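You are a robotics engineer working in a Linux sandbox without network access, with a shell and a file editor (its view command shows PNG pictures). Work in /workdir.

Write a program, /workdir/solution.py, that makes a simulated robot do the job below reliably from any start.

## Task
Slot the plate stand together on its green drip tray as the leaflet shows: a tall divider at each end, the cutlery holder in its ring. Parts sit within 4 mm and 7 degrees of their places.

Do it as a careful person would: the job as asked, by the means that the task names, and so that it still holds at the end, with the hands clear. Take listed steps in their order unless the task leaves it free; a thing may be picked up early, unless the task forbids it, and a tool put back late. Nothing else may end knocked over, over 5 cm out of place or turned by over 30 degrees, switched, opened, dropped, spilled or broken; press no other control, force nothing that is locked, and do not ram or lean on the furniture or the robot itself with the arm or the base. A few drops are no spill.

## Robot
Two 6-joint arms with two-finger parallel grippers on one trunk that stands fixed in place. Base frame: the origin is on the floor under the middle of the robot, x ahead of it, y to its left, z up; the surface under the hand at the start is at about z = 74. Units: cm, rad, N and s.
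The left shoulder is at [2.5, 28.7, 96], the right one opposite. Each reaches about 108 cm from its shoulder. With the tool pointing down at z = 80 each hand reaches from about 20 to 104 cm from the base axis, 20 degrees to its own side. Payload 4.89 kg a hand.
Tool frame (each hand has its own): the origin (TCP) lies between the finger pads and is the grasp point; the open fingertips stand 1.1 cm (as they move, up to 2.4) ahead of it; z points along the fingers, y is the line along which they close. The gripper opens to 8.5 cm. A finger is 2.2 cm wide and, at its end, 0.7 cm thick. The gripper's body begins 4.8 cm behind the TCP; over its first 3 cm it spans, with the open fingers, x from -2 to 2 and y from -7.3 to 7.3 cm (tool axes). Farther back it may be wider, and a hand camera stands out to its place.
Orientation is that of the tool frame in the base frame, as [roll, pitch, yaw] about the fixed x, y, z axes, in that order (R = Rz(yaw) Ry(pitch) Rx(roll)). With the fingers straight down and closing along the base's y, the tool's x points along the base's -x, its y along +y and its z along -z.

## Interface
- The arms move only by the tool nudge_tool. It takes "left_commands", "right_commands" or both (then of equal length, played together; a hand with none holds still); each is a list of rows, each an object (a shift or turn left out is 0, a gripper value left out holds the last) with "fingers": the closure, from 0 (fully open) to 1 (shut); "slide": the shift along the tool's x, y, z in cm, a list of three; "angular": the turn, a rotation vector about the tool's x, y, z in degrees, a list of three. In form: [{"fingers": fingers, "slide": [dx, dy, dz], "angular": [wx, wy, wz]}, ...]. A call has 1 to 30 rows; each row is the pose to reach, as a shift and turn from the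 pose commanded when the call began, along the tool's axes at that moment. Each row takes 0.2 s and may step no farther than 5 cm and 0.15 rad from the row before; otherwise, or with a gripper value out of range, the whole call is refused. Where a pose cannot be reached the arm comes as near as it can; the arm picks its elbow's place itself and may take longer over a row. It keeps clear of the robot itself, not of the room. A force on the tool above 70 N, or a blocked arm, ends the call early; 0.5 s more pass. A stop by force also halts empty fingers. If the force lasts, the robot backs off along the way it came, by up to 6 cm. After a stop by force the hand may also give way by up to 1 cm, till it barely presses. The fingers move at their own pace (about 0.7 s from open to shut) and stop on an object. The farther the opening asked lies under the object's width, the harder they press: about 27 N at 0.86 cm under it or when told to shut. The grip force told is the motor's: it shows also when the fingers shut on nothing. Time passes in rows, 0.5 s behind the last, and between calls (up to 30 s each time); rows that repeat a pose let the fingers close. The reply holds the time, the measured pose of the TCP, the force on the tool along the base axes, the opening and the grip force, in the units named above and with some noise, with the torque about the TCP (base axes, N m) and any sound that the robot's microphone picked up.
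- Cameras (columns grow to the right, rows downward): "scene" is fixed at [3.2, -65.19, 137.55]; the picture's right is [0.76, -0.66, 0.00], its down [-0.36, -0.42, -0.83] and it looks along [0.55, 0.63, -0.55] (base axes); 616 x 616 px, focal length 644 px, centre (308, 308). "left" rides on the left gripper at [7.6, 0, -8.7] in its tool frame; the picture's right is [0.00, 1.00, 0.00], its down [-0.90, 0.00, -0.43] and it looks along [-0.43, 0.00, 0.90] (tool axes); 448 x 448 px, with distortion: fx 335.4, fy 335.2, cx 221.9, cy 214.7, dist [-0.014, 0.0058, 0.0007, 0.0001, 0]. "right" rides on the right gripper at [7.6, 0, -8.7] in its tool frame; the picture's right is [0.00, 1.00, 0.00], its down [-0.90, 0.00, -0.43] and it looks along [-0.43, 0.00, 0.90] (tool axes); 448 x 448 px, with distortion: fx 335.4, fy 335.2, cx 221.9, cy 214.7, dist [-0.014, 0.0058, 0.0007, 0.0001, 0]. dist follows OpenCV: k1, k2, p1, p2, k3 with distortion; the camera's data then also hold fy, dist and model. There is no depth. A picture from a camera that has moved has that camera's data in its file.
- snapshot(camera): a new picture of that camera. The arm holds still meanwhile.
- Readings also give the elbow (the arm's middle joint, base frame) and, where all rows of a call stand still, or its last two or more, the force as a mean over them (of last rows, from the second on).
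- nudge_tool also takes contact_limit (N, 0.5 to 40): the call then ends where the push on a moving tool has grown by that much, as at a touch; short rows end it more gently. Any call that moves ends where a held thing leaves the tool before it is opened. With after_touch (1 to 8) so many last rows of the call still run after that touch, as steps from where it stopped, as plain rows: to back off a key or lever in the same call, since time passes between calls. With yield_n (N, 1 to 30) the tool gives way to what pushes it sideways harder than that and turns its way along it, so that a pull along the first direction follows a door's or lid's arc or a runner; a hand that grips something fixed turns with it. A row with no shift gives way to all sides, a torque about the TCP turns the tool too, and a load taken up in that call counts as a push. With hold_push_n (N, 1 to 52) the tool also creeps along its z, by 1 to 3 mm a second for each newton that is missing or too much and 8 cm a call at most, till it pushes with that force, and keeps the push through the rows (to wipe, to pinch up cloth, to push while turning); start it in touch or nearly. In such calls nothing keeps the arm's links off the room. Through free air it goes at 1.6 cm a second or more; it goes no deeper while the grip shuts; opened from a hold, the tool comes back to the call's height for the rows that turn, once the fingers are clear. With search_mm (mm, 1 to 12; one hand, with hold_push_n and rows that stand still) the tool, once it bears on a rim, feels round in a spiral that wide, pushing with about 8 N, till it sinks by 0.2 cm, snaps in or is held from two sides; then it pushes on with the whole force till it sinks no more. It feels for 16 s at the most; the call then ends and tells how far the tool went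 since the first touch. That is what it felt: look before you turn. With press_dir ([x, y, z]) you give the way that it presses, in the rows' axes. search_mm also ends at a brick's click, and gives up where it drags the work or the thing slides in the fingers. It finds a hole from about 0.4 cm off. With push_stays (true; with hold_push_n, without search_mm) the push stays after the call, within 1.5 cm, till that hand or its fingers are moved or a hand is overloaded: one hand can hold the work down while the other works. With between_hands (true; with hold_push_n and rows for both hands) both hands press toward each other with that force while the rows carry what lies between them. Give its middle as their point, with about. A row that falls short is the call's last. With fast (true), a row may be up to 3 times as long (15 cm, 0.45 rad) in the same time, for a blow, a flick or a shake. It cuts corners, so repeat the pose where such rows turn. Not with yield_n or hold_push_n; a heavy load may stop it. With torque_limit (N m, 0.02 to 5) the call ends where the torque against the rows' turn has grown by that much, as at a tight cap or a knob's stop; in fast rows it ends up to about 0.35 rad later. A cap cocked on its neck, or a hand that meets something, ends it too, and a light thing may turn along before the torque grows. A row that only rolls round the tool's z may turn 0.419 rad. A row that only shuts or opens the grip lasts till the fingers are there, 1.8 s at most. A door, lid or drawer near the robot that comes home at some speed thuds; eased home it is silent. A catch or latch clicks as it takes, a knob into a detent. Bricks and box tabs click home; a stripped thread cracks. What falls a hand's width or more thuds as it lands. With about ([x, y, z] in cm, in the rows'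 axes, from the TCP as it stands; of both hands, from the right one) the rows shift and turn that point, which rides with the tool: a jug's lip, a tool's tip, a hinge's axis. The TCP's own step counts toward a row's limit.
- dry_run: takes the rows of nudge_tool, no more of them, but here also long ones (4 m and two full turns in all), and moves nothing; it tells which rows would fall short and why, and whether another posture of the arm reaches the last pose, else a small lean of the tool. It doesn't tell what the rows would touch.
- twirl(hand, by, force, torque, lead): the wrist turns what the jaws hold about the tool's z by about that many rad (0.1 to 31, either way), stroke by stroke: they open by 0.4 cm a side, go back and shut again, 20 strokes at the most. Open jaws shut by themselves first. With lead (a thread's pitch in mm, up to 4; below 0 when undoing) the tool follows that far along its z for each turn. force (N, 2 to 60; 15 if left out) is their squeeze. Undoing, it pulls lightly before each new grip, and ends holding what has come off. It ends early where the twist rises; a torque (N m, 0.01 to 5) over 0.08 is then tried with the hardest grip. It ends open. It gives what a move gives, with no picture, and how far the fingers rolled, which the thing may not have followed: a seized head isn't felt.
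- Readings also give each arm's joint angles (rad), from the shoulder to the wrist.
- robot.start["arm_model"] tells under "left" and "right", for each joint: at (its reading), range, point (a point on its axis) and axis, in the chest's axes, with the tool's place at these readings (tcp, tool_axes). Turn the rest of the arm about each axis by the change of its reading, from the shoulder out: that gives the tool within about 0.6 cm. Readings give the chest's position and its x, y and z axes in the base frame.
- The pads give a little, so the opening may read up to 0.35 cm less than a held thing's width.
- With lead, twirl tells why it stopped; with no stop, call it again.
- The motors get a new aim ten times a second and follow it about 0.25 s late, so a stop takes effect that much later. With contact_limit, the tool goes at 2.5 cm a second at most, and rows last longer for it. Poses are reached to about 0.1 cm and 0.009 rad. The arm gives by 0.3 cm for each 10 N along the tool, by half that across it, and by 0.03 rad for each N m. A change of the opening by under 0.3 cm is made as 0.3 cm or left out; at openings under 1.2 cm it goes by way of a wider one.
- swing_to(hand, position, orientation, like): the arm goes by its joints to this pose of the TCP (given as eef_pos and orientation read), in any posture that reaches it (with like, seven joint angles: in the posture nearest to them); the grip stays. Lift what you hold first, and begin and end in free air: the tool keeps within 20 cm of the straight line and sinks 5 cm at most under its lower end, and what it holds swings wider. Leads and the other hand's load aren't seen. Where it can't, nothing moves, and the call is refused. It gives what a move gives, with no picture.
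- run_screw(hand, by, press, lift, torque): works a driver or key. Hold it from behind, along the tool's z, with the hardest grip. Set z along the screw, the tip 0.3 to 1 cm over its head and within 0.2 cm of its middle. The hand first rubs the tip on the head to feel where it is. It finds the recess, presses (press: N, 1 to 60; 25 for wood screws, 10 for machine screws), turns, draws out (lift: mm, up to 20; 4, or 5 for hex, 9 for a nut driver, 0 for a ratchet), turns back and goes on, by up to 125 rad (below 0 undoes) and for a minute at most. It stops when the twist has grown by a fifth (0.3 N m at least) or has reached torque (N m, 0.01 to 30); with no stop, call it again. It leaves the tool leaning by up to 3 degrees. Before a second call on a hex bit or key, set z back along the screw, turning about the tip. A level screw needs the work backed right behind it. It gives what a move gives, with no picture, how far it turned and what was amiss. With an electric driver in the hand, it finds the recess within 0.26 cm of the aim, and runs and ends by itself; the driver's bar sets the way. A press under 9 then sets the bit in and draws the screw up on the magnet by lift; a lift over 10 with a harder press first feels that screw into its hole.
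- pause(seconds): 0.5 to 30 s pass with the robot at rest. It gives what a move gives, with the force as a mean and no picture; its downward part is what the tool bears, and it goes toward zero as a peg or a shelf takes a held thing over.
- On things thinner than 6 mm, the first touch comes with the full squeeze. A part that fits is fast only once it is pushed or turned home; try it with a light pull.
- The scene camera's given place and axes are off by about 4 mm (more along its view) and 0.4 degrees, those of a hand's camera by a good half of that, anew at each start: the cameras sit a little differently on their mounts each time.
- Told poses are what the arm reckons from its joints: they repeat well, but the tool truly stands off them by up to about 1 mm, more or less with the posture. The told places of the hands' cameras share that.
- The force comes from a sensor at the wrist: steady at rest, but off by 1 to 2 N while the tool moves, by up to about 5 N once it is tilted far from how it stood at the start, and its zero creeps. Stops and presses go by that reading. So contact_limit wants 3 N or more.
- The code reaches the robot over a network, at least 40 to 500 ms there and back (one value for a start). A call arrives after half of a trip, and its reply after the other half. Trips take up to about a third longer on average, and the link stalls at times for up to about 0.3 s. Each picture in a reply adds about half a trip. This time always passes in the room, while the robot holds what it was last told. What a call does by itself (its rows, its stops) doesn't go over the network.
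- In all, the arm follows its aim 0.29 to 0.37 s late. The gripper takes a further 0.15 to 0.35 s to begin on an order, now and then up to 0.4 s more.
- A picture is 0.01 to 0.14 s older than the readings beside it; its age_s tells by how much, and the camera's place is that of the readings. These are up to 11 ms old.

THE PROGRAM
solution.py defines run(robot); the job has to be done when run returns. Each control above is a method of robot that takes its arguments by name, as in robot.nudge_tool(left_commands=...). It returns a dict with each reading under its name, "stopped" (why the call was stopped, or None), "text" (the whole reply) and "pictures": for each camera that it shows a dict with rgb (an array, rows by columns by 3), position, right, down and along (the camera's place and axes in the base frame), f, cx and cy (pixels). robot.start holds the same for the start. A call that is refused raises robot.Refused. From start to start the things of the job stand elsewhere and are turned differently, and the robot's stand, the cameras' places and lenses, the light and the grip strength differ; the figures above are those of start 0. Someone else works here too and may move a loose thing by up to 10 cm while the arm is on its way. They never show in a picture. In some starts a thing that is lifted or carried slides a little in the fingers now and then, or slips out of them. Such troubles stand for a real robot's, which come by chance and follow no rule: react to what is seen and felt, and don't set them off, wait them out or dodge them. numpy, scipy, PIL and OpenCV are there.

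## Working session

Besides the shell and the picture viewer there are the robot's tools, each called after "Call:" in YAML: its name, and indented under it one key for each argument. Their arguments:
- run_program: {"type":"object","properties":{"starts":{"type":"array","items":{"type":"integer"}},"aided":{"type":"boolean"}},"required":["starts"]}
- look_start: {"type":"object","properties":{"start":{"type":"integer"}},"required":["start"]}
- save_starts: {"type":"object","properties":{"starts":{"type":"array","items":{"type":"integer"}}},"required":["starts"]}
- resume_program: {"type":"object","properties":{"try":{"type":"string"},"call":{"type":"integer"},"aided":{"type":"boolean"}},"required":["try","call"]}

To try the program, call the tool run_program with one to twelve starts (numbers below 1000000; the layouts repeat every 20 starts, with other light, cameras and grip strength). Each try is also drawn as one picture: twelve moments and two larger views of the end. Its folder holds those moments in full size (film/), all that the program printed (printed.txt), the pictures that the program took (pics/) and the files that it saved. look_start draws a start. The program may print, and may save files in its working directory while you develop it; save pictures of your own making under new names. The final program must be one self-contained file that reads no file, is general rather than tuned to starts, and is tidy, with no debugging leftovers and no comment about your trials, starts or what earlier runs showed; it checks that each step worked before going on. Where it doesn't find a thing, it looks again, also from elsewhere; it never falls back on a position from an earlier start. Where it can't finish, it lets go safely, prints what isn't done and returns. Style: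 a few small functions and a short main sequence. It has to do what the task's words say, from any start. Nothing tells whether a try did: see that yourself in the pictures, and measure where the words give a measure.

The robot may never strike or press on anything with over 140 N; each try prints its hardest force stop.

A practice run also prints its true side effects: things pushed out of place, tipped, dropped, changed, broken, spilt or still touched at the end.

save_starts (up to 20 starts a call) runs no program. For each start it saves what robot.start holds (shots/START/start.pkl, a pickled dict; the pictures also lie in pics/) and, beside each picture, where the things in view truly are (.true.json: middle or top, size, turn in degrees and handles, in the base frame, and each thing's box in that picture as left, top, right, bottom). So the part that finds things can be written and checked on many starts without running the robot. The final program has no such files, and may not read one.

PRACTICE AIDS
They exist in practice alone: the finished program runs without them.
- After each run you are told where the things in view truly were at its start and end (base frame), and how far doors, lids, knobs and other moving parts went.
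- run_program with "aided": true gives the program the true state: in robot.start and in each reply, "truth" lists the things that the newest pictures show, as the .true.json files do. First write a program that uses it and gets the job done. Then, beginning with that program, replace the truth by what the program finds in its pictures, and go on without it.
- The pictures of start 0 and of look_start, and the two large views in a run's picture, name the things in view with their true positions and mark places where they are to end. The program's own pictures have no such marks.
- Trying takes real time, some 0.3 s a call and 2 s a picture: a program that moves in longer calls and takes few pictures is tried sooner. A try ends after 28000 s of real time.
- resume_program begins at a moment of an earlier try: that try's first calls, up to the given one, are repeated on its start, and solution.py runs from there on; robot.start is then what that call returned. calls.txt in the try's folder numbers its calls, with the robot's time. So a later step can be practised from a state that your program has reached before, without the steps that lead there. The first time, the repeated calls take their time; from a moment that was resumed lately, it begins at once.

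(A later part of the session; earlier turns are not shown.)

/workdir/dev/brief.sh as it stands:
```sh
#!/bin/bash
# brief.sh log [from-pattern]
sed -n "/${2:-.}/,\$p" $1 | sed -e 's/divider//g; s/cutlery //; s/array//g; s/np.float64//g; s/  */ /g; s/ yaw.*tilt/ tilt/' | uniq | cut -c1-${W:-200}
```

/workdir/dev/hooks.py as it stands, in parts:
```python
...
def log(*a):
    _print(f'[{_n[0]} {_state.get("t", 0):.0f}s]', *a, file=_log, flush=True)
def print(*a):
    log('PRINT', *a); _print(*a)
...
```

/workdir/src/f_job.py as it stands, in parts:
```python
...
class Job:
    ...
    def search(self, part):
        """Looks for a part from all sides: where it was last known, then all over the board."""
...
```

```bash
cd /workdir; W=150 dev/brief.sh runs/025_start34/log.txt "=====" | grep -v "plan rail\|drop plan" | head -30; echo; W=150 dev/brief.sh runs/024_start26/log.txt "DROP low" | grep -v "plan low\|drop plan\|best low n=1[0-9]" | head -22;  W=150 dev/brief.sh runs/024_start24/log.txt "=====" | grep "DROP low\|detect low"
```

```text
[34 226s] ===== rail [-3.6 4.5 0.4]
[34 226s] ===== rail [-3.6 -4.5 0.4]
[36 233s] PRESS rail [ -2.35 -11.29 1.81] [-5.2 -3. 0. ] 6
[39 246s] note {'stopped': 'touch'}
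[41 253s] PRINT the rail had to be drawn into the open; trying again
[54 279s] best rail n=12 views=6 ev=357 share=0.53 moved [-0.07 -0.03 0.09] 1.5deg ERR [-0.05 -0.12 -0.27] tilt 57 REJECTED
[54 279s] detect rail 6 views None 3.8s
[69 314s] best rail n=12 views=6 ev=560 share=0.68 moved [ 0.06 -0.36 -0.76] 9.6deg ERR [-0.03 -0.12 -0.29] tilt 57 
[69 314s] detect rail 6 views [-3.91 -9.94 0.26] [ 0. -53. -172.] ERR [-0.03 -0.12 -0.29] tilt 57 4.5s
[70 323s] take rail right w 1.0 tip [0. 2.8 0. ] z [-0. 0.82 -0.57] posture [ 42. -47. -33. 63.] cost 2.05
[73 330s] best rail n=1 views=1 ev=45 share=0.65 moved [ 1.1 -0.04 0. ] 0.0deg ERR [-0.07 -1.22 -0.28] tilt 57 
[73 330s] PRINT the rail is not where it was; trying again
[88 361s] best rail n=12 views=6 ev=361 share=0.54 moved [ 0.03 -0.41 -1.11] 178.0deg ERR [-0.06 -0.12 -0.29] tilt 57 REJECTED
[88 361s] detect rail 6 views None 3.8s
[103 397s] best rail n=12 views=6 ev=570 share=0.69 moved [-0.16 -0.32 -1.15] 179.4deg ERR [-0.07 -0.12 -0.26] tilt 57 
[103 397s] detect rail 6 views [-3.91 -9.98 0.29] [ 0. -53. -172.] ERR [-0.07 -0.12 -0.26] tilt 57 4.7s
[104 406s] take rail left w 1.0 tip [0. 2.3 0. ] z [-0. 0.82 -0.57] posture [-47. -45. 37. -59.] cost 1.40
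[107 413s] best rail n=1 views=1 ev=45 share=0.64 moved [-0.56 0.05 0. ] 0.2deg ERR [-0.02 0.44 -0.26] tilt 57 
[117 435s] best rail n=30 views=2 ev=108 share=0.69 moved [0.51 0.15 0.2 ] 0.8deg ERR [-0.12 -0.15 -0.1 ] tilt 0 
[124 451s] withdraw left part at [-3.59 -4.47 0.5 ] gap 1.0
[132 465s] best rail n=2 views=3 ev=375 share=0.83 moved [0.05 0. 0.02] 179.8deg ERR [-0.17 -0.22 -0.17] tilt 0 
[134 473s] PRINT Not in place: tall , tall , low , low , low , low , low , low , holder
[134 473s] cpu 38.476682652

[351 848s] DROP low [-26.36 -1.6 17.61] [69. 70. 69.]
[353 852s] SLIP at [-26.36 -1.59 17.61] [69. 70. 69.] since lift 10.6
[353 852s] PRINT the low slipped out of the left hand; trying again
[366 879s] detect low 6 views [-28.92 -1.76 2.23] [95. 97. 45.] ERR [ 0.25 -0.38 -0.22] tilt 39 3.9s
[368 888s] take low left w 0.8 tip [-0. 3.4 -0. ] z [-0.62 -0.02 -0.78] posture [-16. 14. 36. 21.] cost 0.15
[371 895s] best low n=1 views=1 ev=34 share=0.81 moved [ 0.11 -0.03 -0. ] 0.3deg ERR [ 0.23 -0.49 -0.22] tilt 39 
[373 898s] note {'stopped': 'touch'}
[373 898s] withdraw left part at [-24.12 -1.6 8.16] gap 1.7
[375 902s] PRINT the low could not be gripped; trying again
[388 929s] detect low 6 views [-28.92 -1.75 2.25] [96. 98. 45.] ERR [ 0.23 -0.32 -0.23] tilt 40 3.4s
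[389 936s] take low left w 0.8 tip [-0. 3.9 -0. ] z [-0.58 0.41 -0.71] posture [-19. -16. 43. 4.] cost 0.48
[392 944s] best low n=1 views=1 ev=32 share=0.80 moved [ 0.07 -0.2 0. ] 0.1deg ERR [ 0.03 -0.39 -0.23] tilt 40 
[394 948s] note {'stopped': 'touch'}
[394 948s] withdraw left part at [-24.98 -4.68 7.05] gap 1.7
[396 951s] PRINT the low could not be gripped; trying again
[411 981s] detect low 6 views [-28.92 -1.75 2.25] [97. 98. 45.] ERR [ 0.22 -0.34 -0.14] tilt 40 3.8s
[413 990s] take low left w 0.8 tip [-3. 3.4 -0. ] z [-0.63 0.13 -0.76] posture [-19. 6. 40. 18.] cost 1.50
[416 998s] best low n=1 views=1 ev=35 share=0.81 moved [ 0.12 -0.02 0. ] 0.1deg ERR [ 0.2 -0.47 -0.14] tilt 40 
[418 1002s] note {'stopped': 'touch'}
[418 1002s] withdraw left part at [-24.13 -2.75 7.96] gap 1.7
[420 1005s] PRINT the low could not be gripped; trying again
[434 1034s] detect low 6 views [-28.93 -1.75 2.3 ] [ 38. -38. -84.] ERR [ 0.2 -0.32 -0.17] tilt 42 3.7s
[287 661s] DROP low [-16.47 -1.55 17.52] [69. 69. 69.]
[303 695s] detect low 6 views [-19.79 -1.7 0.19] [95. 97. 48.] ERR [ 0.02 0.14 -0.19] tilt 38 3.8s
[373 856s] DROP low [-23.22 -1.47 17.66] [69. 69. 69.]
[387 882s] detect low 6 views [-28.46 -1.7 0.03] [ 69. -69. -69.] ERR [-0.01 0.17 -0.17] tilt 0 3.6s
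[425 966s] DROP low [-33.03 -1.88 17.61] [69. 70. 69.]
[441 995s] detect low 6 views [-33.12 -2.09 -0.01] [ 68. -70. -70.] ERR [ 0.11 0.2 -0.2 ] tilt 0 2.7s
```

```bash
cd /workdir; cat > /tmp/t.py <<'EOF'
import re, glob, numpy as np
for f in sorted(glob.glob('/workdir/runs/01[4569]_*/log.txt') + glob.glob('/workdir/runs/024_*/log.txt')):
    out, pend = [], None
    for l in open(f):
        m = re.search(r'DROP (\w+).*? \[(.*?)\]', l)
        if m: pend = (m[1], np.array(m[2].split(), float))
        m = re.search(r'detect .* views \[(.*?)\].*tilt (\d+)', l)
        if m and pend:
            p = np.array(m[1].split(), float); h = dict(rail=2.2, tall=5.7, low=3.75, cutlery=4.75)[pend[0]]
            fall = pend[1][2] + h - p[2] - h * np.cos(np.radians(int(m[2])))
            if fall > 10: out.append(f'{pend[0]} {pend[1][2]:.0f}>{p[2]:.0f} ({fall:.1f})')
            pend = None
    if out: print(f.split('/')[-2], '; '.join(out))
EOF
python /tmp/t.py
```

```text
015_start10 low 15>3 (11.5)
015_start17 low 14>0 (14.4); low 14>-0 (14.4); low 14>3 (15.2)
015_start4 low 14>-0 (14.5)
015_start7 low 14>2 (12.9)
015_start8 low 14>3 (15.1)
016_start12 tall 7>2 (10.6); low 15>-0 (15.3); low 15>5 (13.8); low 15>1 (13.8)
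016_start16 low 15>3 (12.2); low 15>1 (14.1); low 15>0 (15.2)
016_start17 low 15>5 (13.7)
016_start8 low 15>5 (13.7)
019_start22 low 15>0 (15.3); low 15>4 (11.0); low 15>0 (15.7)
019_start27 low 15>0 (15.1); low 15>0 (15.1); low 15>0 (15.3)
019_start28 low 11>0 (10.6); low 13>-0 (12.9); low 15>4 (16.1); low 15>-0 (15.2)
019_start29 low 15>5 (13.8); low 15>2 (13.6)
019_start30 low 15>3 (12.1); low 15>-0 (15.3)
019_start31 low 15>2 (16.2); low 15>3 (14.9)
019_start32 low 15>2 (15.9)
019_start35 low 15>3 (16.0)
024_start20 tall 10>2 (13.2); low 18>0 (17.6); low 15>0 (15.3)
024_start21 tall 9>2 (12.9); low 11>-0 (10.9); low 18>0 (17.6)
024_start23 low 13>0 (13.0); low 15>0 (15.4)
024_start24 low 18>0 (18.1); low 18>0 (17.6); low 18>-0 (17.6)
024_start25 tall 10>2 (11.4); low 18>-0 (17.6); low 11>-0 (10.7)
024_start26 low 18>2 (16.2)
024_start37 low 18>4 (18.5); low 17>2 (15.9); low 13>0 (13.1)
```

```bash
cd /workdir; ls; wc -l src/*.py; cat dev/build.sh; cat src/a_geometry.py src/b_kit.py
```

```text
dev
m0.png
m1.png
m2.png
m3.png
pics
runs
shots
solution.py
solution_v2_hooks.py
solution_v4_clean.py
solution_v5_clean.py
src
src_v1
src_v2
src_v3
src_v5
start0
  177 src/a_geometry.py
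   91 src/b_kit.py
  324 src/c_vision.py
  188 src/d_arm.py
  158 src/e_plan.py
  305 src/f_job.py
 1243 total
#!/bin/bash
cd /workdir; cat src/*.py > solution.py
for f in "$@"; do cat dev/$f.py >> solution.py; done
python -c "import ast;ast.parse(open('/workdir/solution.py').read())"; wc -l solution.py
"""Slots the plate stand together on its drip tray: rails, tall dividers, low dividers, cutlery holder.

Lengths are in cm, angles in degrees, poses are 4 x 4 matrices. Everything is reckoned in the tray's
frame: the origin lies under the tray's middle, x points to its ring and z up. Parts are found by
fitting their outlines to the edges in the hand cameras' pictures.
"""
from collections import namedtuple
from contextlib import suppress
from functools import lru_cache
from itertools import product

import cv2
import numpy as np
from numpy.linalg import inv, norm
from scipy import ndimage
from scipy.spatial import KDTree
from scipy.spatial.transform import Rotation

# ---------------------------------------------------------------- geometry


def pose(shift=(0, 0, 0), turn=(0, 0, 0)):
    matrix = np.eye(4)
    matrix[:3, :3] = Rotation.from_rotvec(turn, degrees=True).as_matrix()
    matrix[:3, 3] = shift
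    return matrix


def turn_of(matrix):
    return Rotation.from_matrix(matrix[:3, :3]).as_rotvec(degrees=True)


def apart(first, second):
    """The distance and the angle between two poses."""
    way = inv(first) @ second
    return norm(way[:3, 3]), norm(turn_of(way))


def raised(matrix, height):
    return pose([0, 0, height]) @ matrix


def backed(tool, distance):
    """A tool pose, drawn back along its fingers."""
    return tool @ pose([0, 0, -distance])


def apply(matrix, points):
    return points @ matrix[..., :3, :3].swapaxes(-1, -2) + matrix[..., None, :3, 3]


def unit(vectors):
    return vectors / (norm(vectors, axis=-1, keepdims=True) + 1e-9)


def lookup(grid, cells):
    """A grid's entries at an array of cells; cells outside it take the nearest."""
    cells = cells.astype(int).clip(0, np.array(grid.shape[:cells.shape[-1]]) - 1)
    return grid[tuple(np.moveaxis(cells, -1, 0))]


def box(x, y, length, width):
    return np.array([[-1, -1], [1, -1], [1, 1], [-1, 1]]) * [length / 2, width / 2] + [x, y]


def circle(x, y, radius, start=0, stop=350):
    angles = np.radians(np.arange(start, stop + 1, 10))
    return np.c_[x + radius * np.cos(angles), y + radius * np.sin(angles)]


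def rounded_box(length, width, radius):
    corners = box(0, 0, length - 2 * radius, width - 2 * radius)
    return np.vstack([circle(*corner, radius, 180 + 90 * i, 270 + 90 * i) for i, corner in enumerate(corners)])


def samples(outline, spacing):
    """Evenly spread points on a closed outline, and its direction at each."""
    ring = np.vstack([outline, outline[:1]])
    steps = np.diff(ring, axis=0)
    run = np.r_[0, np.cumsum(norm(steps, axis=1))]
    at = np.arange(spacing / 2, run[-1], spacing)
    side = np.searchsorted(run, at) - 1
    directions = unit(steps[side])
    return ring[side] + directions * (at - run[side])[:, None], directions


class Shape:
    """Flat outlines in x and y, pulled out along z from bottom to top."""

    def __init__(self, outlines, bottom, top, spacing=0.4):
        corners = np.vstack(outlines)
        self.low, self.high = np.r_[corners.min(0), bottom], np.r_[corners.max(0), top]
        self.middle, self.marks = (self.low + self.high) / 2, np.array(list(product(*zip(self.low, self.high))))
        self.cell, self.origin = spacing / 10, self.low[:2] - 2 * spacing
        inside = np.zeros(((self.high[:2] + 2 * spacing - self.origin) / self.cell).astype(int)[::-1], np.uint8)
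        cv2.fillPoly(inside, [np.round((o - self.origin) / self.cell).astype(np.int32) for o in outlines], 1)
        outer, inner = (cv2.distanceTransform(mask, cv2.DIST_L2, 5) for mask in (1 - inside, inside))
        self.field = (outer - np.maximum(inner - 1, 0)).T * self.cell
        points, directions = map(np.vstack, zip(*(samples(outline, spacing) for outline in outlines)))
        heights = np.linspace(bottom, top, 2 + int((top - bottom) / spacing))
        layers = [np.c_[points, np.full(len(points), z)] for z in heights]
        self.skin, self.rims = np.vstack(layers), np.vstack([layers[-1], layers[0]])
        self.tangents = np.tile(np.c_[directions, np.zeros(len(points))], (2, 1))

    def distance(self, points):
        """Signed distance of points from the shape."""
        cells = (points[..., :2] - self.origin) / self.cell
        near = np.clip(cells, 0, np.array(self.field.shape) - 1)
        flat = lookup(self.field, np.round(near)) + norm(cells - near, axis=-1) * self.cell
        deep = np.abs(points[..., 2] - self.middle[2]) - (self.high[2] - self.middle[2])
        return np.minimum(np.maximum(flat, deep), 0) + np.hypot(np.maximum(flat, 0), np.maximum(deep, 0))

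    def hides(self, points, eye, margin):
        """Which points are hidden from the eye by the shape, grown by the margin."""
        rays = eye - points + 1e-9
        ends = (self.low - margin - points) / rays, (self.high + margin - points) / rays
        first, last = np.minimum(*ends).max(1).clip(min=0), np.maximum(*ends).min(1).clip(max=1)
        hit = first < last
        along = np.linspace(first[hit], last[hit], 16)[..., None]
        hit[hit] = (self.distance(points[hit] + along * rays[hit]) < margin + 0.01).any(0)
        return hit

    def edges(self, eye):
        """Points and directions of the edges."""
        return self.rims, self.tangents


class Can(Shape):
    """A cylinder with an open top and a lip round each end."""

    def __init__(self, radius, height):
        super().__init__([circle(0, 0, radius)], 0, height)
        self.radius, self.marks, top = radius, np.array([[0, 0, 0], [0, 0, height]]), self.rims[:, 2] > 0
        lips, mouth = (self.rims * [1 + by / radius, 1 + by / radius, 1] for by in (0.1, -0.13))
        self.rims, self.tangents = np.vstack([lips, mouth[top]]), np.vstack([self.tangents, self.tangents[top]])

    def edges(self, eye):
        """The rims, and the two flanks as the eye sees them."""
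        spread = np.arccos(self.radius / max(norm(eye[:2]), self.radius))
        heights = np.arange(self.low[2] + 0.3, self.high[2], 0.4)
        flanks = np.array([[self.radius * np.cos(a), self.radius * np.sin(a), z]
                           for a in np.arctan2(eye[1], eye[0]) + np.array([-spread, spread]) for z in heights])
        return np.vstack([self.rims, flanks]), np.vstack([self.tangents, np.tile([0, 0, 1], (len(flanks), 1))])


class Balls(Shape):
    """A string of equal balls."""

    def __init__(self, centres, radius):
        self.centres, self.radius = KDTree(centres), radius
        self.low, self.high = centres.min(0) - radius, centres.max(0) + radius
        self.middle = (self.low + self.high) / 2

    def distance(self, points):
        return self.centres.query(points)[0] - self.radius


def in_sight(points, eye, solids, margin):
    """Which points none of the (shape, pose) solids hides from the eye."""
    seen = np.ones(len(points), bool)
    for shape, place in solids:
        into = inv(place)
        seen[seen] = ~shape.hides(apply(into, points[seen]), into[:3] @ [*eye, 1], margin)
    return seen


def clearance(points, solids, enough=3.0):
    """How far each point is from the nearest of the (shape, pose) solids, counted up to enough."""
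    room = np.full(points.shape[:-1], enough)
    for shape, place in solids:
        local = (points - place[:3, 3]) @ place[:3, :3]
        near = (np.abs(local - shape.middle) < shape.high - shape.middle + enough).all(-1)
        if near.any():
            room[near] = np.minimum(room[near], shape.distance(local[near]))
    return room


# ---------------------------------------------------------------- the kit and the hands

HERE, DOWN = pose(), pose(turn=[0, 180, 0])
BOARD_HEIGHT = 75.2


def divider(height):
    angles = np.radians(np.arange(0, 91, 5))
    shoulder = np.c_[7.5 * np.cos(angles) ** 0.58, height - 3.5 + 3.5 * np.sin(angles) ** 0.62]
    half = np.vstack([[[3.95, 0], [3.95, 1.8], [5.05, 1.8], [5.05, 0], [7.5, 0]], shoulder[:-1]])
    return Shape([np.vstack([half, [[0, height]], half[::-1] * [-1, 1]])], -0.4, 0.4)


def rail():
    slot = np.array([[0.65, 4.4], [0.45, 4.2], [0.45, 2.6], [-0.45, 2.6], [-0.45, 4.2], [-0.65, 4.4]])
    slots = [slot + [x, 0] for x in np.arange(10.5, -11, -3)]
    return Shape([np.vstack([[[-12.3, 4.4], [-12.3, 0], [12.3, 0], [12.3, 4.4]], *slots])], -0.5, 0.5)


def standing(x, y, z, heading):
    """The pose of a plate that stands on its lower edge."""
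    return pose([x, y, z], [0, 0, heading]) @ pose(turn=[90, 0, 0])


def both(value):
    return -value, value


RAIL, TALL, LOW = rail(), divider(11.5), divider(7.5)
HOLDER = Can(2.8, 9.5)
NAMES = {RAIL: 'rail', TALL: 'tall divider', LOW: 'low divider', HOLDER: 'cutlery holder'}
SEAT_DEPTH = {RAIL: 1.3, TALL: 3.6, LOW: 3.6, HOLDER: 1.4}  # how far a part sinks from the mouth of its seat

# The places of the parts in the finished stand, in the leaflet's order, and in the board's racks.
SEATS = [(RAIL, standing(-3.6, y, 0.4, 0)) for y in (4.5, -4.5)] \
    + [(TALL, standing(x, 0, 1.2, 90)) for x in (-14.1, 6.9)] \
    + [(LOW, standing(x, 0, 1.2, 90)) for x in np.arange(3.9, -12, -3)] \
    + [(HOLDER, pose([13.3, 0, 0.4]))]
RACKS = [(RAIL, standing(0, y, 0, 0)) for y in (-13.5, -18)] \
    + [(TALL, standing(x, 2, 0, 90)) for x in (22.5, 27)] \
    + [(LOW, standing(x, -2, 0, 90)) for x in range(-21, -37, -3)]

# The tray and the board that it lies on. The landmarks are what the cameras take their bearings from.
BOARD = Shape([box(0, -4, 76, 34)], -1.2, 0, 1)
RIM = Shape([rounded_box(34.9, 17.4, 1.35), rounded_box(34.5, 17, 1.15)], 0, 1.6, 0.6)
RING = Shape([circle(13.3, 0, 3.43), circle(13.3, 0, 3)], 0, 1.8)
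GUIDES = Shape([box(x - 3.6, y + side, 2, 0.35) for x, y, side in product(both(9), both(4.5), both(0.88))]
               + [box(x - 3.6, y, 0.35, 1.6) for x, y in product(both(12.6), both(4.5))], 0, 1.7)
STOPS = Shape([box(x, y, 3, 0.8) for x, y in product(both(14), both(9.3))]
              + [box(x, 0, 0.8, 3) for x in both(18.05)], 0, 1)
RAIL_RACK = Shape([box(x, place[1, 3] + side, 2, 0.5)
                   for (_, place), x, side in product(RACKS[:2], both(9), both(0.8))], 0, 1.4)
DIVIDER_RACK = Shape([box(place[0, 3] + side, place[1, 3], 0.45, 2)
                      for (_, place), side in product(RACKS[2:], both(0.68))], 0, 2.6)
FLOOR = Shape([rounded_box(34.5, 17, 1.15)], 0, 0.4, 2)
TABLE = Shape([box(0, 0, 200, 120)], -20, -1.2, 10)
LANDMARKS = [(shape, HERE) for shape in (BOARD, RIM, RING, GUIDES)]
FIXTURES = [(shape, HERE) for shape in (STOPS, RAIL_RACK, DIVIDER_RACK, FLOOR, TABLE)]
LEAFLET_SPACE = (Shape([np.array([[15, -2], [60, -2], [60, 28], [23, 28]])], -55, 8, 2), standing(0, 0, 0, 90))

# What a hand carries, in its tool frame.
CAMERA = pose([7.6, 0, -8.7], [0, -25.5, 0]) @ pose(turn=[0, 0, 90])
WRIST = [(Shape([circle(0, 0, 3.9)], -20, -7.8, 1.5), HERE), (Shape([box(0, 0, 3, 3)], -3, 0, 1), CAMERA)]
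SHUT, WIDE_OPEN = 0.1, 8.5


def fingertip(gap):
    """How far the fingertips stand ahead of the tool's origin."""
    return np.sqrt(5.7 ** 2 - (gap / 2 - 0.67) ** 2) - 3.3


@lru_cache(None)
def gripper(gap):
    """The solids of a hand in its tool frame: fingers, their links, palm, wrist and camera."""
    side, tip = gap / 2, fingertip(gap)
    finger = np.array([[0, 0], [0.7, 0], [0.7, -0.6], [1.35, -0.6], [1.35, -3.8], [1.75, -4.15], [3, -4.5],
                       [3, -5.2], [0.2, -5.2], [0.2, -3.8], [0, -3.8]]) + [side, tip]
    links = np.array([[0.6 + 0.3 * side, -4.8], finger[8], [side + 3.4, tip - 5.2], [6 + 0.3 * side, -6.2 + 0.4 * side],
                      [6.2 + 0.2 * side, -7 - 0.5 * side], [3.9, -9.2]])
    across = standing(0, 0, 0, 90)
    return [(Shape([finger, finger * [-1, 1]], -1.1, 1.1), across),
            (Shape([np.vstack([links, links[::-1] * [-1, 1]])], -1.9, 1.9, 0.7), across), *WRIST]


@lru_cache(None)
def hand_points(gap):
    """Points on a hand's surface, and the room that each needs around it."""
    pieces = [apply(place, shape.skin) for shape, place in gripper(gap)]
    return np.vstack(pieces), np.repeat([0.14, 0.4, 1, 1], [len(piece) for piece in pieces])
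```

```bash
cd /workdir; cat src/d_arm.py src/e_plan.py
```

```text
# ---------------------------------------------------------------- moving

HOVER = 7.5  # how far back from a grasp the hand waits
UPPER_ARM, FOREARM, WRIST_OFFSET, WRIST_LINK, HAND_LENGTH, ARM_RADIUS = 42.5, 39.2, 13.4, 10, 24.2, 6
HANGING = Rotation.from_euler('y', np.pi)


class Trouble(Exception):
    """A step didn't work out; it may on another try."""


class OutOfReach(Trouble):
    """An arm can't get to a pose, though it has touched nothing."""


class Part:
    """A loose part: where it was last known, whether that is in doubt, and the arm and grasp that hold it."""

    def __init__(self, shape, place, doubtful=False):
        self.shape, self.pose, self.doubtful, self.arm, self.grasp = shape, place, doubtful, None, None
        self.misses = []  # tool poses from which it could not be taken

    def nearest(self, places):
        """The one among the (shape, pose) places in which the part sits, if any."""
        near = (place for shape, place in places if shape is self.shape and mismatch(shape, place, self.pose) < 1.2)
        return next(near, None)

    def seen_at(self, place):
        """Notes where a look found the part; None if it didn't."""
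        self.doubtful = place is None
        if not self.doubtful:
            self.pose = place
            seat = self.nearest(SEATS)
            self.pose = place if seat is None else seat

    @property
    def middle(self):
        return self.pose[:3] @ [*self.shape.middle, 1]

    @property
    def seated(self):
        return any(self.pose is seat for _, seat in SEATS)

    @property
    def racked(self):
        return self.nearest(RACKS) is not None


class Linkage:
    """The geometry of an arm, for arrays of tool poses in the tray's frame."""

    def __init__(self, shoulder):
        self.shoulder, self.sign, self.site = shoulder, np.sign(shoulder[1]), pose([0, 0, BOARD_HEIGHT])

    def solve(self, tools):
        """The arm's bearing and the hand's pitch, swing and twist in rad, then the two ends of the wrist's link.

        The ends are complex numbers in the upright plane of the arm: how far out and up from the shoulder.
        """
        tools = self.site @ tools.reshape(-1, 4, 4)
        x, y, z = ((tools @ [0, 0, -HAND_LENGTH, 1])[:, :3] - self.shoulder).T
        out = np.sqrt(np.maximum(x * x + y * y - WRIST_OFFSET ** 2, 1))
        bearing = np.arctan2(y, x) + self.sign * np.arctan2(WRIST_OFFSET, out)
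        hand = Rotation.from_euler('z', -bearing[:, None]) * Rotation.from_matrix(tools[:, :3, :3]) * HANGING
        angles = np.c_[bearing, hand.as_euler('YXZ')]
        return angles, out + 1j * z - WRIST_LINK * np.exp(-1j * angles[:, 1]), out + 1j * z

    def strain(self, tools):
        """How awkward the tool poses are: stretched, tilted or twisted; infinite where the arm can't take them."""
        angles, knuckle, wrist = self.solve(tools)
        span, tilt = np.abs(knuckle), np.arccos(-tools[..., 2, 2].clip(-1, 1))
        cost = 0.01 * (span - 25) + 0.3 * np.maximum(span - 76, 0) + 0.6 * (tilt + tilt ** 2) + 0.1 * angles[:, 3] ** 2
        possible = (span > 25) & (span < 81) & (wrist.real > 25) & (np.abs(angles) < [1.3, 1.7, 1.2, 2.85]).all(1)
        return np.where(possible, cost, np.inf)

    def bones(self, tools):
        """Points along the middle of the arm, from the elbow to the wrist."""
        angles, knuckle, wrist = self.solve(tools)
        cosine = (np.abs(knuckle) ** 2 + UPPER_ARM ** 2 - FOREARM ** 2) / (2 * UPPER_ARM * np.abs(knuckle))
        elbow = UPPER_ARM * np.exp(1j * (np.angle(knuckle) + np.arccos(cosine.clip(-1, 1))))
        joints = []
        for joint, inward in ((elbow, 0), (knuckle, 0), (knuckle, WRIST_OFFSET), (wrist, WRIST_OFFSET)):
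            level = (joint.real - 1j * self.sign * inward) * np.exp(1j * angles[:, 0])
            joints.append(np.c_[level.real, level.imag, joint.imag] + self.shoulder)
        return apply(inv(self.site), np.linspace(joints[:-1], joints[1:], 8).reshape(-1, 3))

    def sweep(self, start, goal, spacing):
        """Tool poses along a straight line, on which the joints of the wrist turn evenly."""
        first, last = self.solve(np.array([start, goal]))[0]
        count = int(max(apart(start, goal)[0] / spacing, np.abs(last - first).sum() / 0.14)) + 2
        tools, angles = np.linspace(start, goal, count), np.linspace(first, last, count)
        turns = Rotation.from_euler('z', angles[:, :1]) * Rotation.from_euler('YXZ', angles[:, 1:]) * HANGING
        tools[:, :3, :3] = self.site[:3, :3].T @ turns.as_matrix()
        return tools

    def vantage(self, target, heading, slant, distance):
        """The tool pose that points the camera at the target; the heading counts from straight ahead, inward."""
        at = pose(self.site[:3] @ [*target, 1], [0, 0, -self.sign * heading]) @ pose(turn=[0, 180 - slant, 0])
        return inv(self.site) @ at @ pose([-3, 0, -distance], [0, 0, 90]) @ inv(CAMERA)


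class Arm(Linkage):
    """One arm, steered in the tray's frame."""

    def __init__(self, robot, side):
        super().__init__(np.add(robot.start['chest position'], robot.start['arm_model'][side]['point'][0]))
        self.robot, self.side, self.mount, self.load, self.other = robot, side, HERE, None, None
        self.read(robot.start)
        self.aim, self.stopped = self.told, None

    def read(self, reply):
        turn = Rotation.from_euler('xyz', reply[self.side + '_orientation']).as_rotvec(degrees=True)
        self.told, self.gap = pose(reply[self.side + '_eef_pos'], turn), round(reply[self.side + '_finger_gap'], 1)
        if self.load:
            self.load.pose = self.pose @ inv(self.load.grasp.pose)

    @property
    def pose(self):
        return inv(self.site) @ self.told

    def solids(self, at=None):
        """The hand and the arm as they are, or as they would be at a tool pose."""
        at = self.pose if at is None else at
        return [(shape, at @ place) for shape, place in gripper(self.gap)] + [(Balls(self.bones(at), ARM_RADIUS), HERE)]

    def look(self):
        picture = self.robot.snapshot(camera=self.side)['pictures'][self.side]
        return View(picture, self, self.solids()[:2] + self.other.solids())

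    def send(self, rows, **guard):
        """Plays the rows and tells whether they ran freely; raises Trouble if either hand has lost its load."""
        reply = self.robot.nudge_tool(**{self.side + '_commands': rows}, **guard)
        for arm in (self, self.other):
            arm.read(reply)
        self.stopped = reply['stopped']
        if self.stopped:
            self.aim = self.told
        for arm in (self, self.other):
            if arm.load and abs(arm.gap - arm.load.grasp.width) > 0.45:
                part, self.aim = arm.unload(), self.told
                raise Trouble(f'the {NAMES[part.shape]} slipped out of the {arm.side} hand')
        return not self.stopped

    def unload(self):
        part, self.load = self.load, None
        part.arm, part.doubtful = None, True
        return part

    def grip(self, gap):
        return self.send([dict(fingers=1 - gap / WIDE_OPEN)])

    def is_at(self, goal, slack):
        distance, angle = apart(goal, self.pose)
        return distance < slack and angle < 0.6 + 2 * slack

    def move(self, goal, gap=None, step=4, **guard):
        """Goes straight to the goal; tells whether the hand got there."""
        fingers = {} if gap is None else dict(fingers=1 - gap / WIDE_OPEN)
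        path = self.sweep(inv(self.site) @ self.aim, goal, step)[1:]
        for leg in np.array_split(path, len(path) // 23 + 1):
            ways = inv(self.aim) @ self.site @ leg
            rows = [dict(slide=way[:3, 3].tolist(), angular=turn_of(way).tolist(), **fingers) for way in ways]
            freely = self.send(rows + rows[-1:], **guard)
            self.aim = self.site @ leg[-1] if freely and self.is_at(leg[-1], 0.08) else self.told
            if not (freely and self.is_at(leg[-1], 1.2)):
                return False
        return True

    def go(self, goal, **how):
        """Like move, but raises if the hand doesn't get there."""
        if not self.move(goal, **how):
            raise (Trouble if self.stopped else OutOfReach)(f'the {self.side} hand was held up on its way')

    def settle(self, goal):
        if not self.is_at(goal, 0.06):
            self.go(goal)

    def withdraw(self, grasp):
        """Opens the fingers and draws them back."""
        self.grip(grasp.opening)
        self.go(backed(self.pose, HOVER), step=1.5)

    def feel_down(self):
        """Feels round for the hole under the load, and pushes the load gently into it."""
        self.send([dict(slide=[0, 0, 0])], hold_push_n=8, search_mm=4, press_dir=(-self.told[2, :3]).tolist())
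        self.aim = self.told


# ---------------------------------------------------------------- choosing grasps and ways

Grasp = namedtuple('Grasp', 'pose width opening cost')  # the pose is the tool's, in the part's frame
Plan = namedtuple('Plan', 'cost arm grasp')

# Where a plate that lies flat can be pinched by its edges: x, y, direction of closing, span, and room for the fingers.
BY_NOTCH = [(x, 0.45, 0, 2.45, 0.4) for x in both(6.275)] + [(0, 0.45, 0, 7.9, 0.4)]
PINCHES = {RAIL: [(x, 2.2, 90, 4.4, 1.2) for x in range(-9, 10, 3)],
           LOW: [(x, 3.73, 90, 7.45, 1.05) for x in (-2.5, 0, 2.5)] + BY_NOTCH,
           TALL: BY_NOTCH}


def face_grasps(shape):
    """Grasps by the two faces of a plate, from all round it."""
    width, tip = 2 * shape.high[2], fingertip(1)
    pad = np.array([[x, 0, tip - z] for x in (-0.8, 0, 0.8) for z in np.arange(0.2, 3.75, 0.37)])
    spots = list(product(1.5 * np.arange(-7, 8), np.arange(shape.high[1] - 1.6, 0.6, -0.5), [0]))
    for lean in (0, *both(8), *both(16), *both(25), *both(35), *both(48), *range(60, 301, 20)):
        tools = np.tile(standing(0, 0, 0, lean) @ pose([0, 0, -tip]), (len(spots), 1, 1))
        tools[:, :3, 3] += spots
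        cover = (shape.distance(apply(tools, pad)) < 0).mean(1)
        shallow = shape.distance(apply(tools, np.array([[0, 0, tip - 4.8]])))[:, 0] > 0
        for tool, share in zip(tools[shallow & (cover > 0.35)], cover[shallow & (cover > 0.35)]):
            lever = apply(tool, pad).mean(0) - shape.middle
            yield Grasp(tool, width, width + 0.9, 3 * (1 - share) + 0.35 * abs(lever[0]) + 0.1 * norm(lever))


def edge_grasps(shape):
    """Grasps by two edges of a plate, for when it lies flat."""
    for (x, y, direction, span, slack), side, roll in product(PINCHES[shape], both(90), (0, 12, 24, 36)):
        width = span * np.cos(np.radians(roll)) + 2 * shape.high[2] * np.sin(np.radians(roll))
        edge = pose([x, y, shape.high[2]], [0, 0, direction + side]) @ pose([0, span / 2, 0], [roll, 0, 0])
        for flip, lean, depth in product((0, 180), (0, *both(15), *both(30)), (0.4, 0.6, 1.2)):
            if not (roll and slack < 1 or flip and not roll):
                tool = edge @ pose([0, -width / 2, 0], [0, 0, flip]) @ pose(turn=[0, 180 + lean, 0])
                cost = 5 - depth + 0.15 * norm(shape.middle - [x, y, 0]) + 0.05 * (abs(lean) + roll) + 0.3 / slack
                opening = round(min(width + slack, WIDE_OPEN), 1)
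                yield Grasp(backed(tool, fingertip(width) - depth), width, opening, cost)


@lru_cache(None)
def grasps(shape):
    """All the ways to hold a part, the best first."""
    if shape is HOLDER:
        found = [Grasp(pose([0, 0, height], [0, 180 + lean, 0]), 5.8, WIDE_OPEN, 0.2 * abs(height - 4.5))
                 for height in (2.5, 4.5, 6.5, 7.5) for lean in range(-165, 181, 15)]
    else:
        found = [*face_grasps(shape), *edge_grasps(shape)]
    return sorted((grasp for grasp in found if hand_fits(grasp.pose, grasp.opening, [(shape, HERE)])),
                  key=lambda grasp: grasp.cost)


def hand_fits(tool, gap, solids, extra=0):
    points, needs = hand_points(gap)
    points = apply(tool, points)
    return all((clearance(points, [solid], 1.5 + extra) >= needs + extra).all() for solid in solids)


def has_room(arm, tool, gap, solids, extra=0):
    """Whether both hand and arm stay clear of the solids at a tool pose."""
    return hand_fits(tool, gap, solids, extra) \
        and clearance(arm.bones(tool), solids, 10).min() > ARM_RADIUS + 0.2 + extra


def tool_poses(arm, shape, grasp, places):
    """The tool poses, with their costs, at which the grasp holds the part in any of the (pose, cost) places."""
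    tools = (np.array([place for place, _ in places])[:, None] @ symmetries(shape) @ grasp.pose).reshape(-1, 4, 4)
    costs = arm.strain(np.vstack([tools, raised(tools, 10)])).reshape(2, -1).mean(0)
    costs += np.repeat([cost for _, cost in places], len(symmetries(shape)))
    return [(costs[i], tools[i]) for i in np.argsort(costs) if costs[i] < np.inf]


def first_free(arm, options, grasp, solids):
    """The first of the (cost, tool pose) options at which the fingers can open and close on nothing but the part."""
    free = ((cost, tool) for cost, tool in options
            if has_room(arm, tool, grasp.opening, solids) and hand_fits(tool, round(grasp.width, 1), solids))
    return next(free, (np.inf, None))


def plan(arm, part, start, places, solids, in_the_way=()):
    """The best grasp in which the arm can take a part at start and bring it to one of the places."""
    best = Plan(np.inf, arm, None)
    for grasp in grasps(part.shape):
        if grasp.cost >= best.cost:
            break
        picks = tool_poses(arm, part.shape, grasp, [(start, grasp.cost)])
        picks = [(cost, tool) for cost, tool in picks if cost < best.cost]
        cost, pick = first_free(arm, picks, grasp, [*in_the_way, *solids[::-1]])
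        if pick is not None:
            cost += 3 * sum(np.less(apart(pick, miss), (2, 15)).all() for miss in part.misses)
            drops = [option for option in tool_poses(arm, part.shape, grasp, places) if cost + option[0] < best.cost]
            cost += first_free(arm, drops, grasp, solids)[0]
            if cost < best.cost:
                best = Plan(cost, arm, grasp._replace(pose=inv(start) @ pick))
    return best


def cheapest(plans):
    return min((found for found in plans if found.grasp), key=lambda found: found.cost, default=None)


def seat_places(shape, seat, spare=0):
    """A seat, and the heights from which a part slides home in it where the hand has no room to follow."""
    return [(raised(seat, rise), 0.3 * rise) for rise in np.arange(0, SEAT_DEPTH[shape] - 0.7 - spare, 0.2)]


@lru_cache(None)
def offers(shape, sign):
    """Poses, in the base frame, in which a hand can hold a part out with its top towards the other hand."""
    upright = pose(turn=[0 if shape is HOLDER else 90, 0, 0]) @ pose(-shape.middle)
    return [(pose([58, 0, 102], [0, 0, heading]) @ pose(turn=[sign * lean, 0, 0]) @ pose(turn=[0, 0, spin]) @ upright,
             0.02 * lean + 0.01 * abs(heading))
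            for lean, heading, spin in product((25, 45, 65, 85), (0, *both(30)), range(0, 180, 30))]


def meeting_places(arm, shape):
    return [(inv(arm.site) @ place, cost) for place, cost in offers(shape, arm.sign)]


def way_into_the_open(part, solids):
    """The level shift along which a part can slide and after which it has the most room above it."""
    rims = apply(part.pose, part.shape.rims)
    def merit(way):
        blocked = clearance(rims + [0, 0, 0.3] + np.linspace(0.2 * way, way, 9)[:, None], solids).min() < -0.1
        overhang = BOARD.distance((rims + way) * [1, 1, 0]).max()
        in_vain = sum(norm(part.middle + way - miss[:3, 3]) < 2 for miss in part.misses)
        return clearance(rims + way + [0, 0, 5], solids, 8).mean() - 5 * blocked - 2 * overhang - 3 * in_vain
    return max((length * np.r_[way, 0] for way in circle(0, 0, 1)[::3] for length in (3, 6)), key=merit)


def touch_from_above(part, arms, near, way, solids):
    """An arm and a tool pose that set the shut fingertips on a part, near a point, with room to follow the way."""
    plumbs = apply(part.pose, np.vstack([part.shape.middle, part.shape.rims]))[:, None].repeat(220, 1)
    plumbs[..., 2] = np.linspace(20, -2, 220)
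    spots = plumbs[np.arange(len(plumbs)), (clearance(plumbs, [(part.shape, part.pose)]) < 0.1).argmax(1)]
    for spot in sorted(spots, key=lambda spot: norm((spot - near)[:2])):
        tools = [backed(pose(spot, [0, 0, heading]) @ DOWN, fingertip(SHUT)) for heading in range(0, 360, 45)]
        for arm, tool in sorted(product(arms, tools), key=lambda option: option[0].strain(option[1])):
            stops = [pose(way * share) @ tool for share in (0, 0.5, 1)]
            if arm.strain(tool) < np.inf and all(has_room(arm, stop, SHUT, solids) for stop in stops):
                return arm, tool
    raise Trouble(f'neither hand can get at the {NAMES[part.shape]}')


def route(arm, goal, body, solids, overhead):
    """The lowest way up, across and down on which the arm and the body (points in the tool frame) stay clear."""
    def is_clear(start, end, around, margin):
        tools = arm.sweep(start, end, 2)
        return clearance(arm.bones(tools), around, 10).min() > ARM_RADIUS \
            and all(clearance(apply(tool, body), around, 2).min() > margin for tool in tools)
    for height in np.arange(min(arm.pose[2, 3], goal[2, 3]), 50, 0.8):
        up, over = (raised(end, max(height - end[2, 3], 0)) for end in (arm.pose, goal))
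        if is_clear(up, over, solids + overhead, 1.6) and is_clear(arm.pose, up, overhead, 0) \
                and is_clear(over, goal, overhead, 0):
            return up, over
    raise OutOfReach(f'the {arm.side} hand found no clear way')
```

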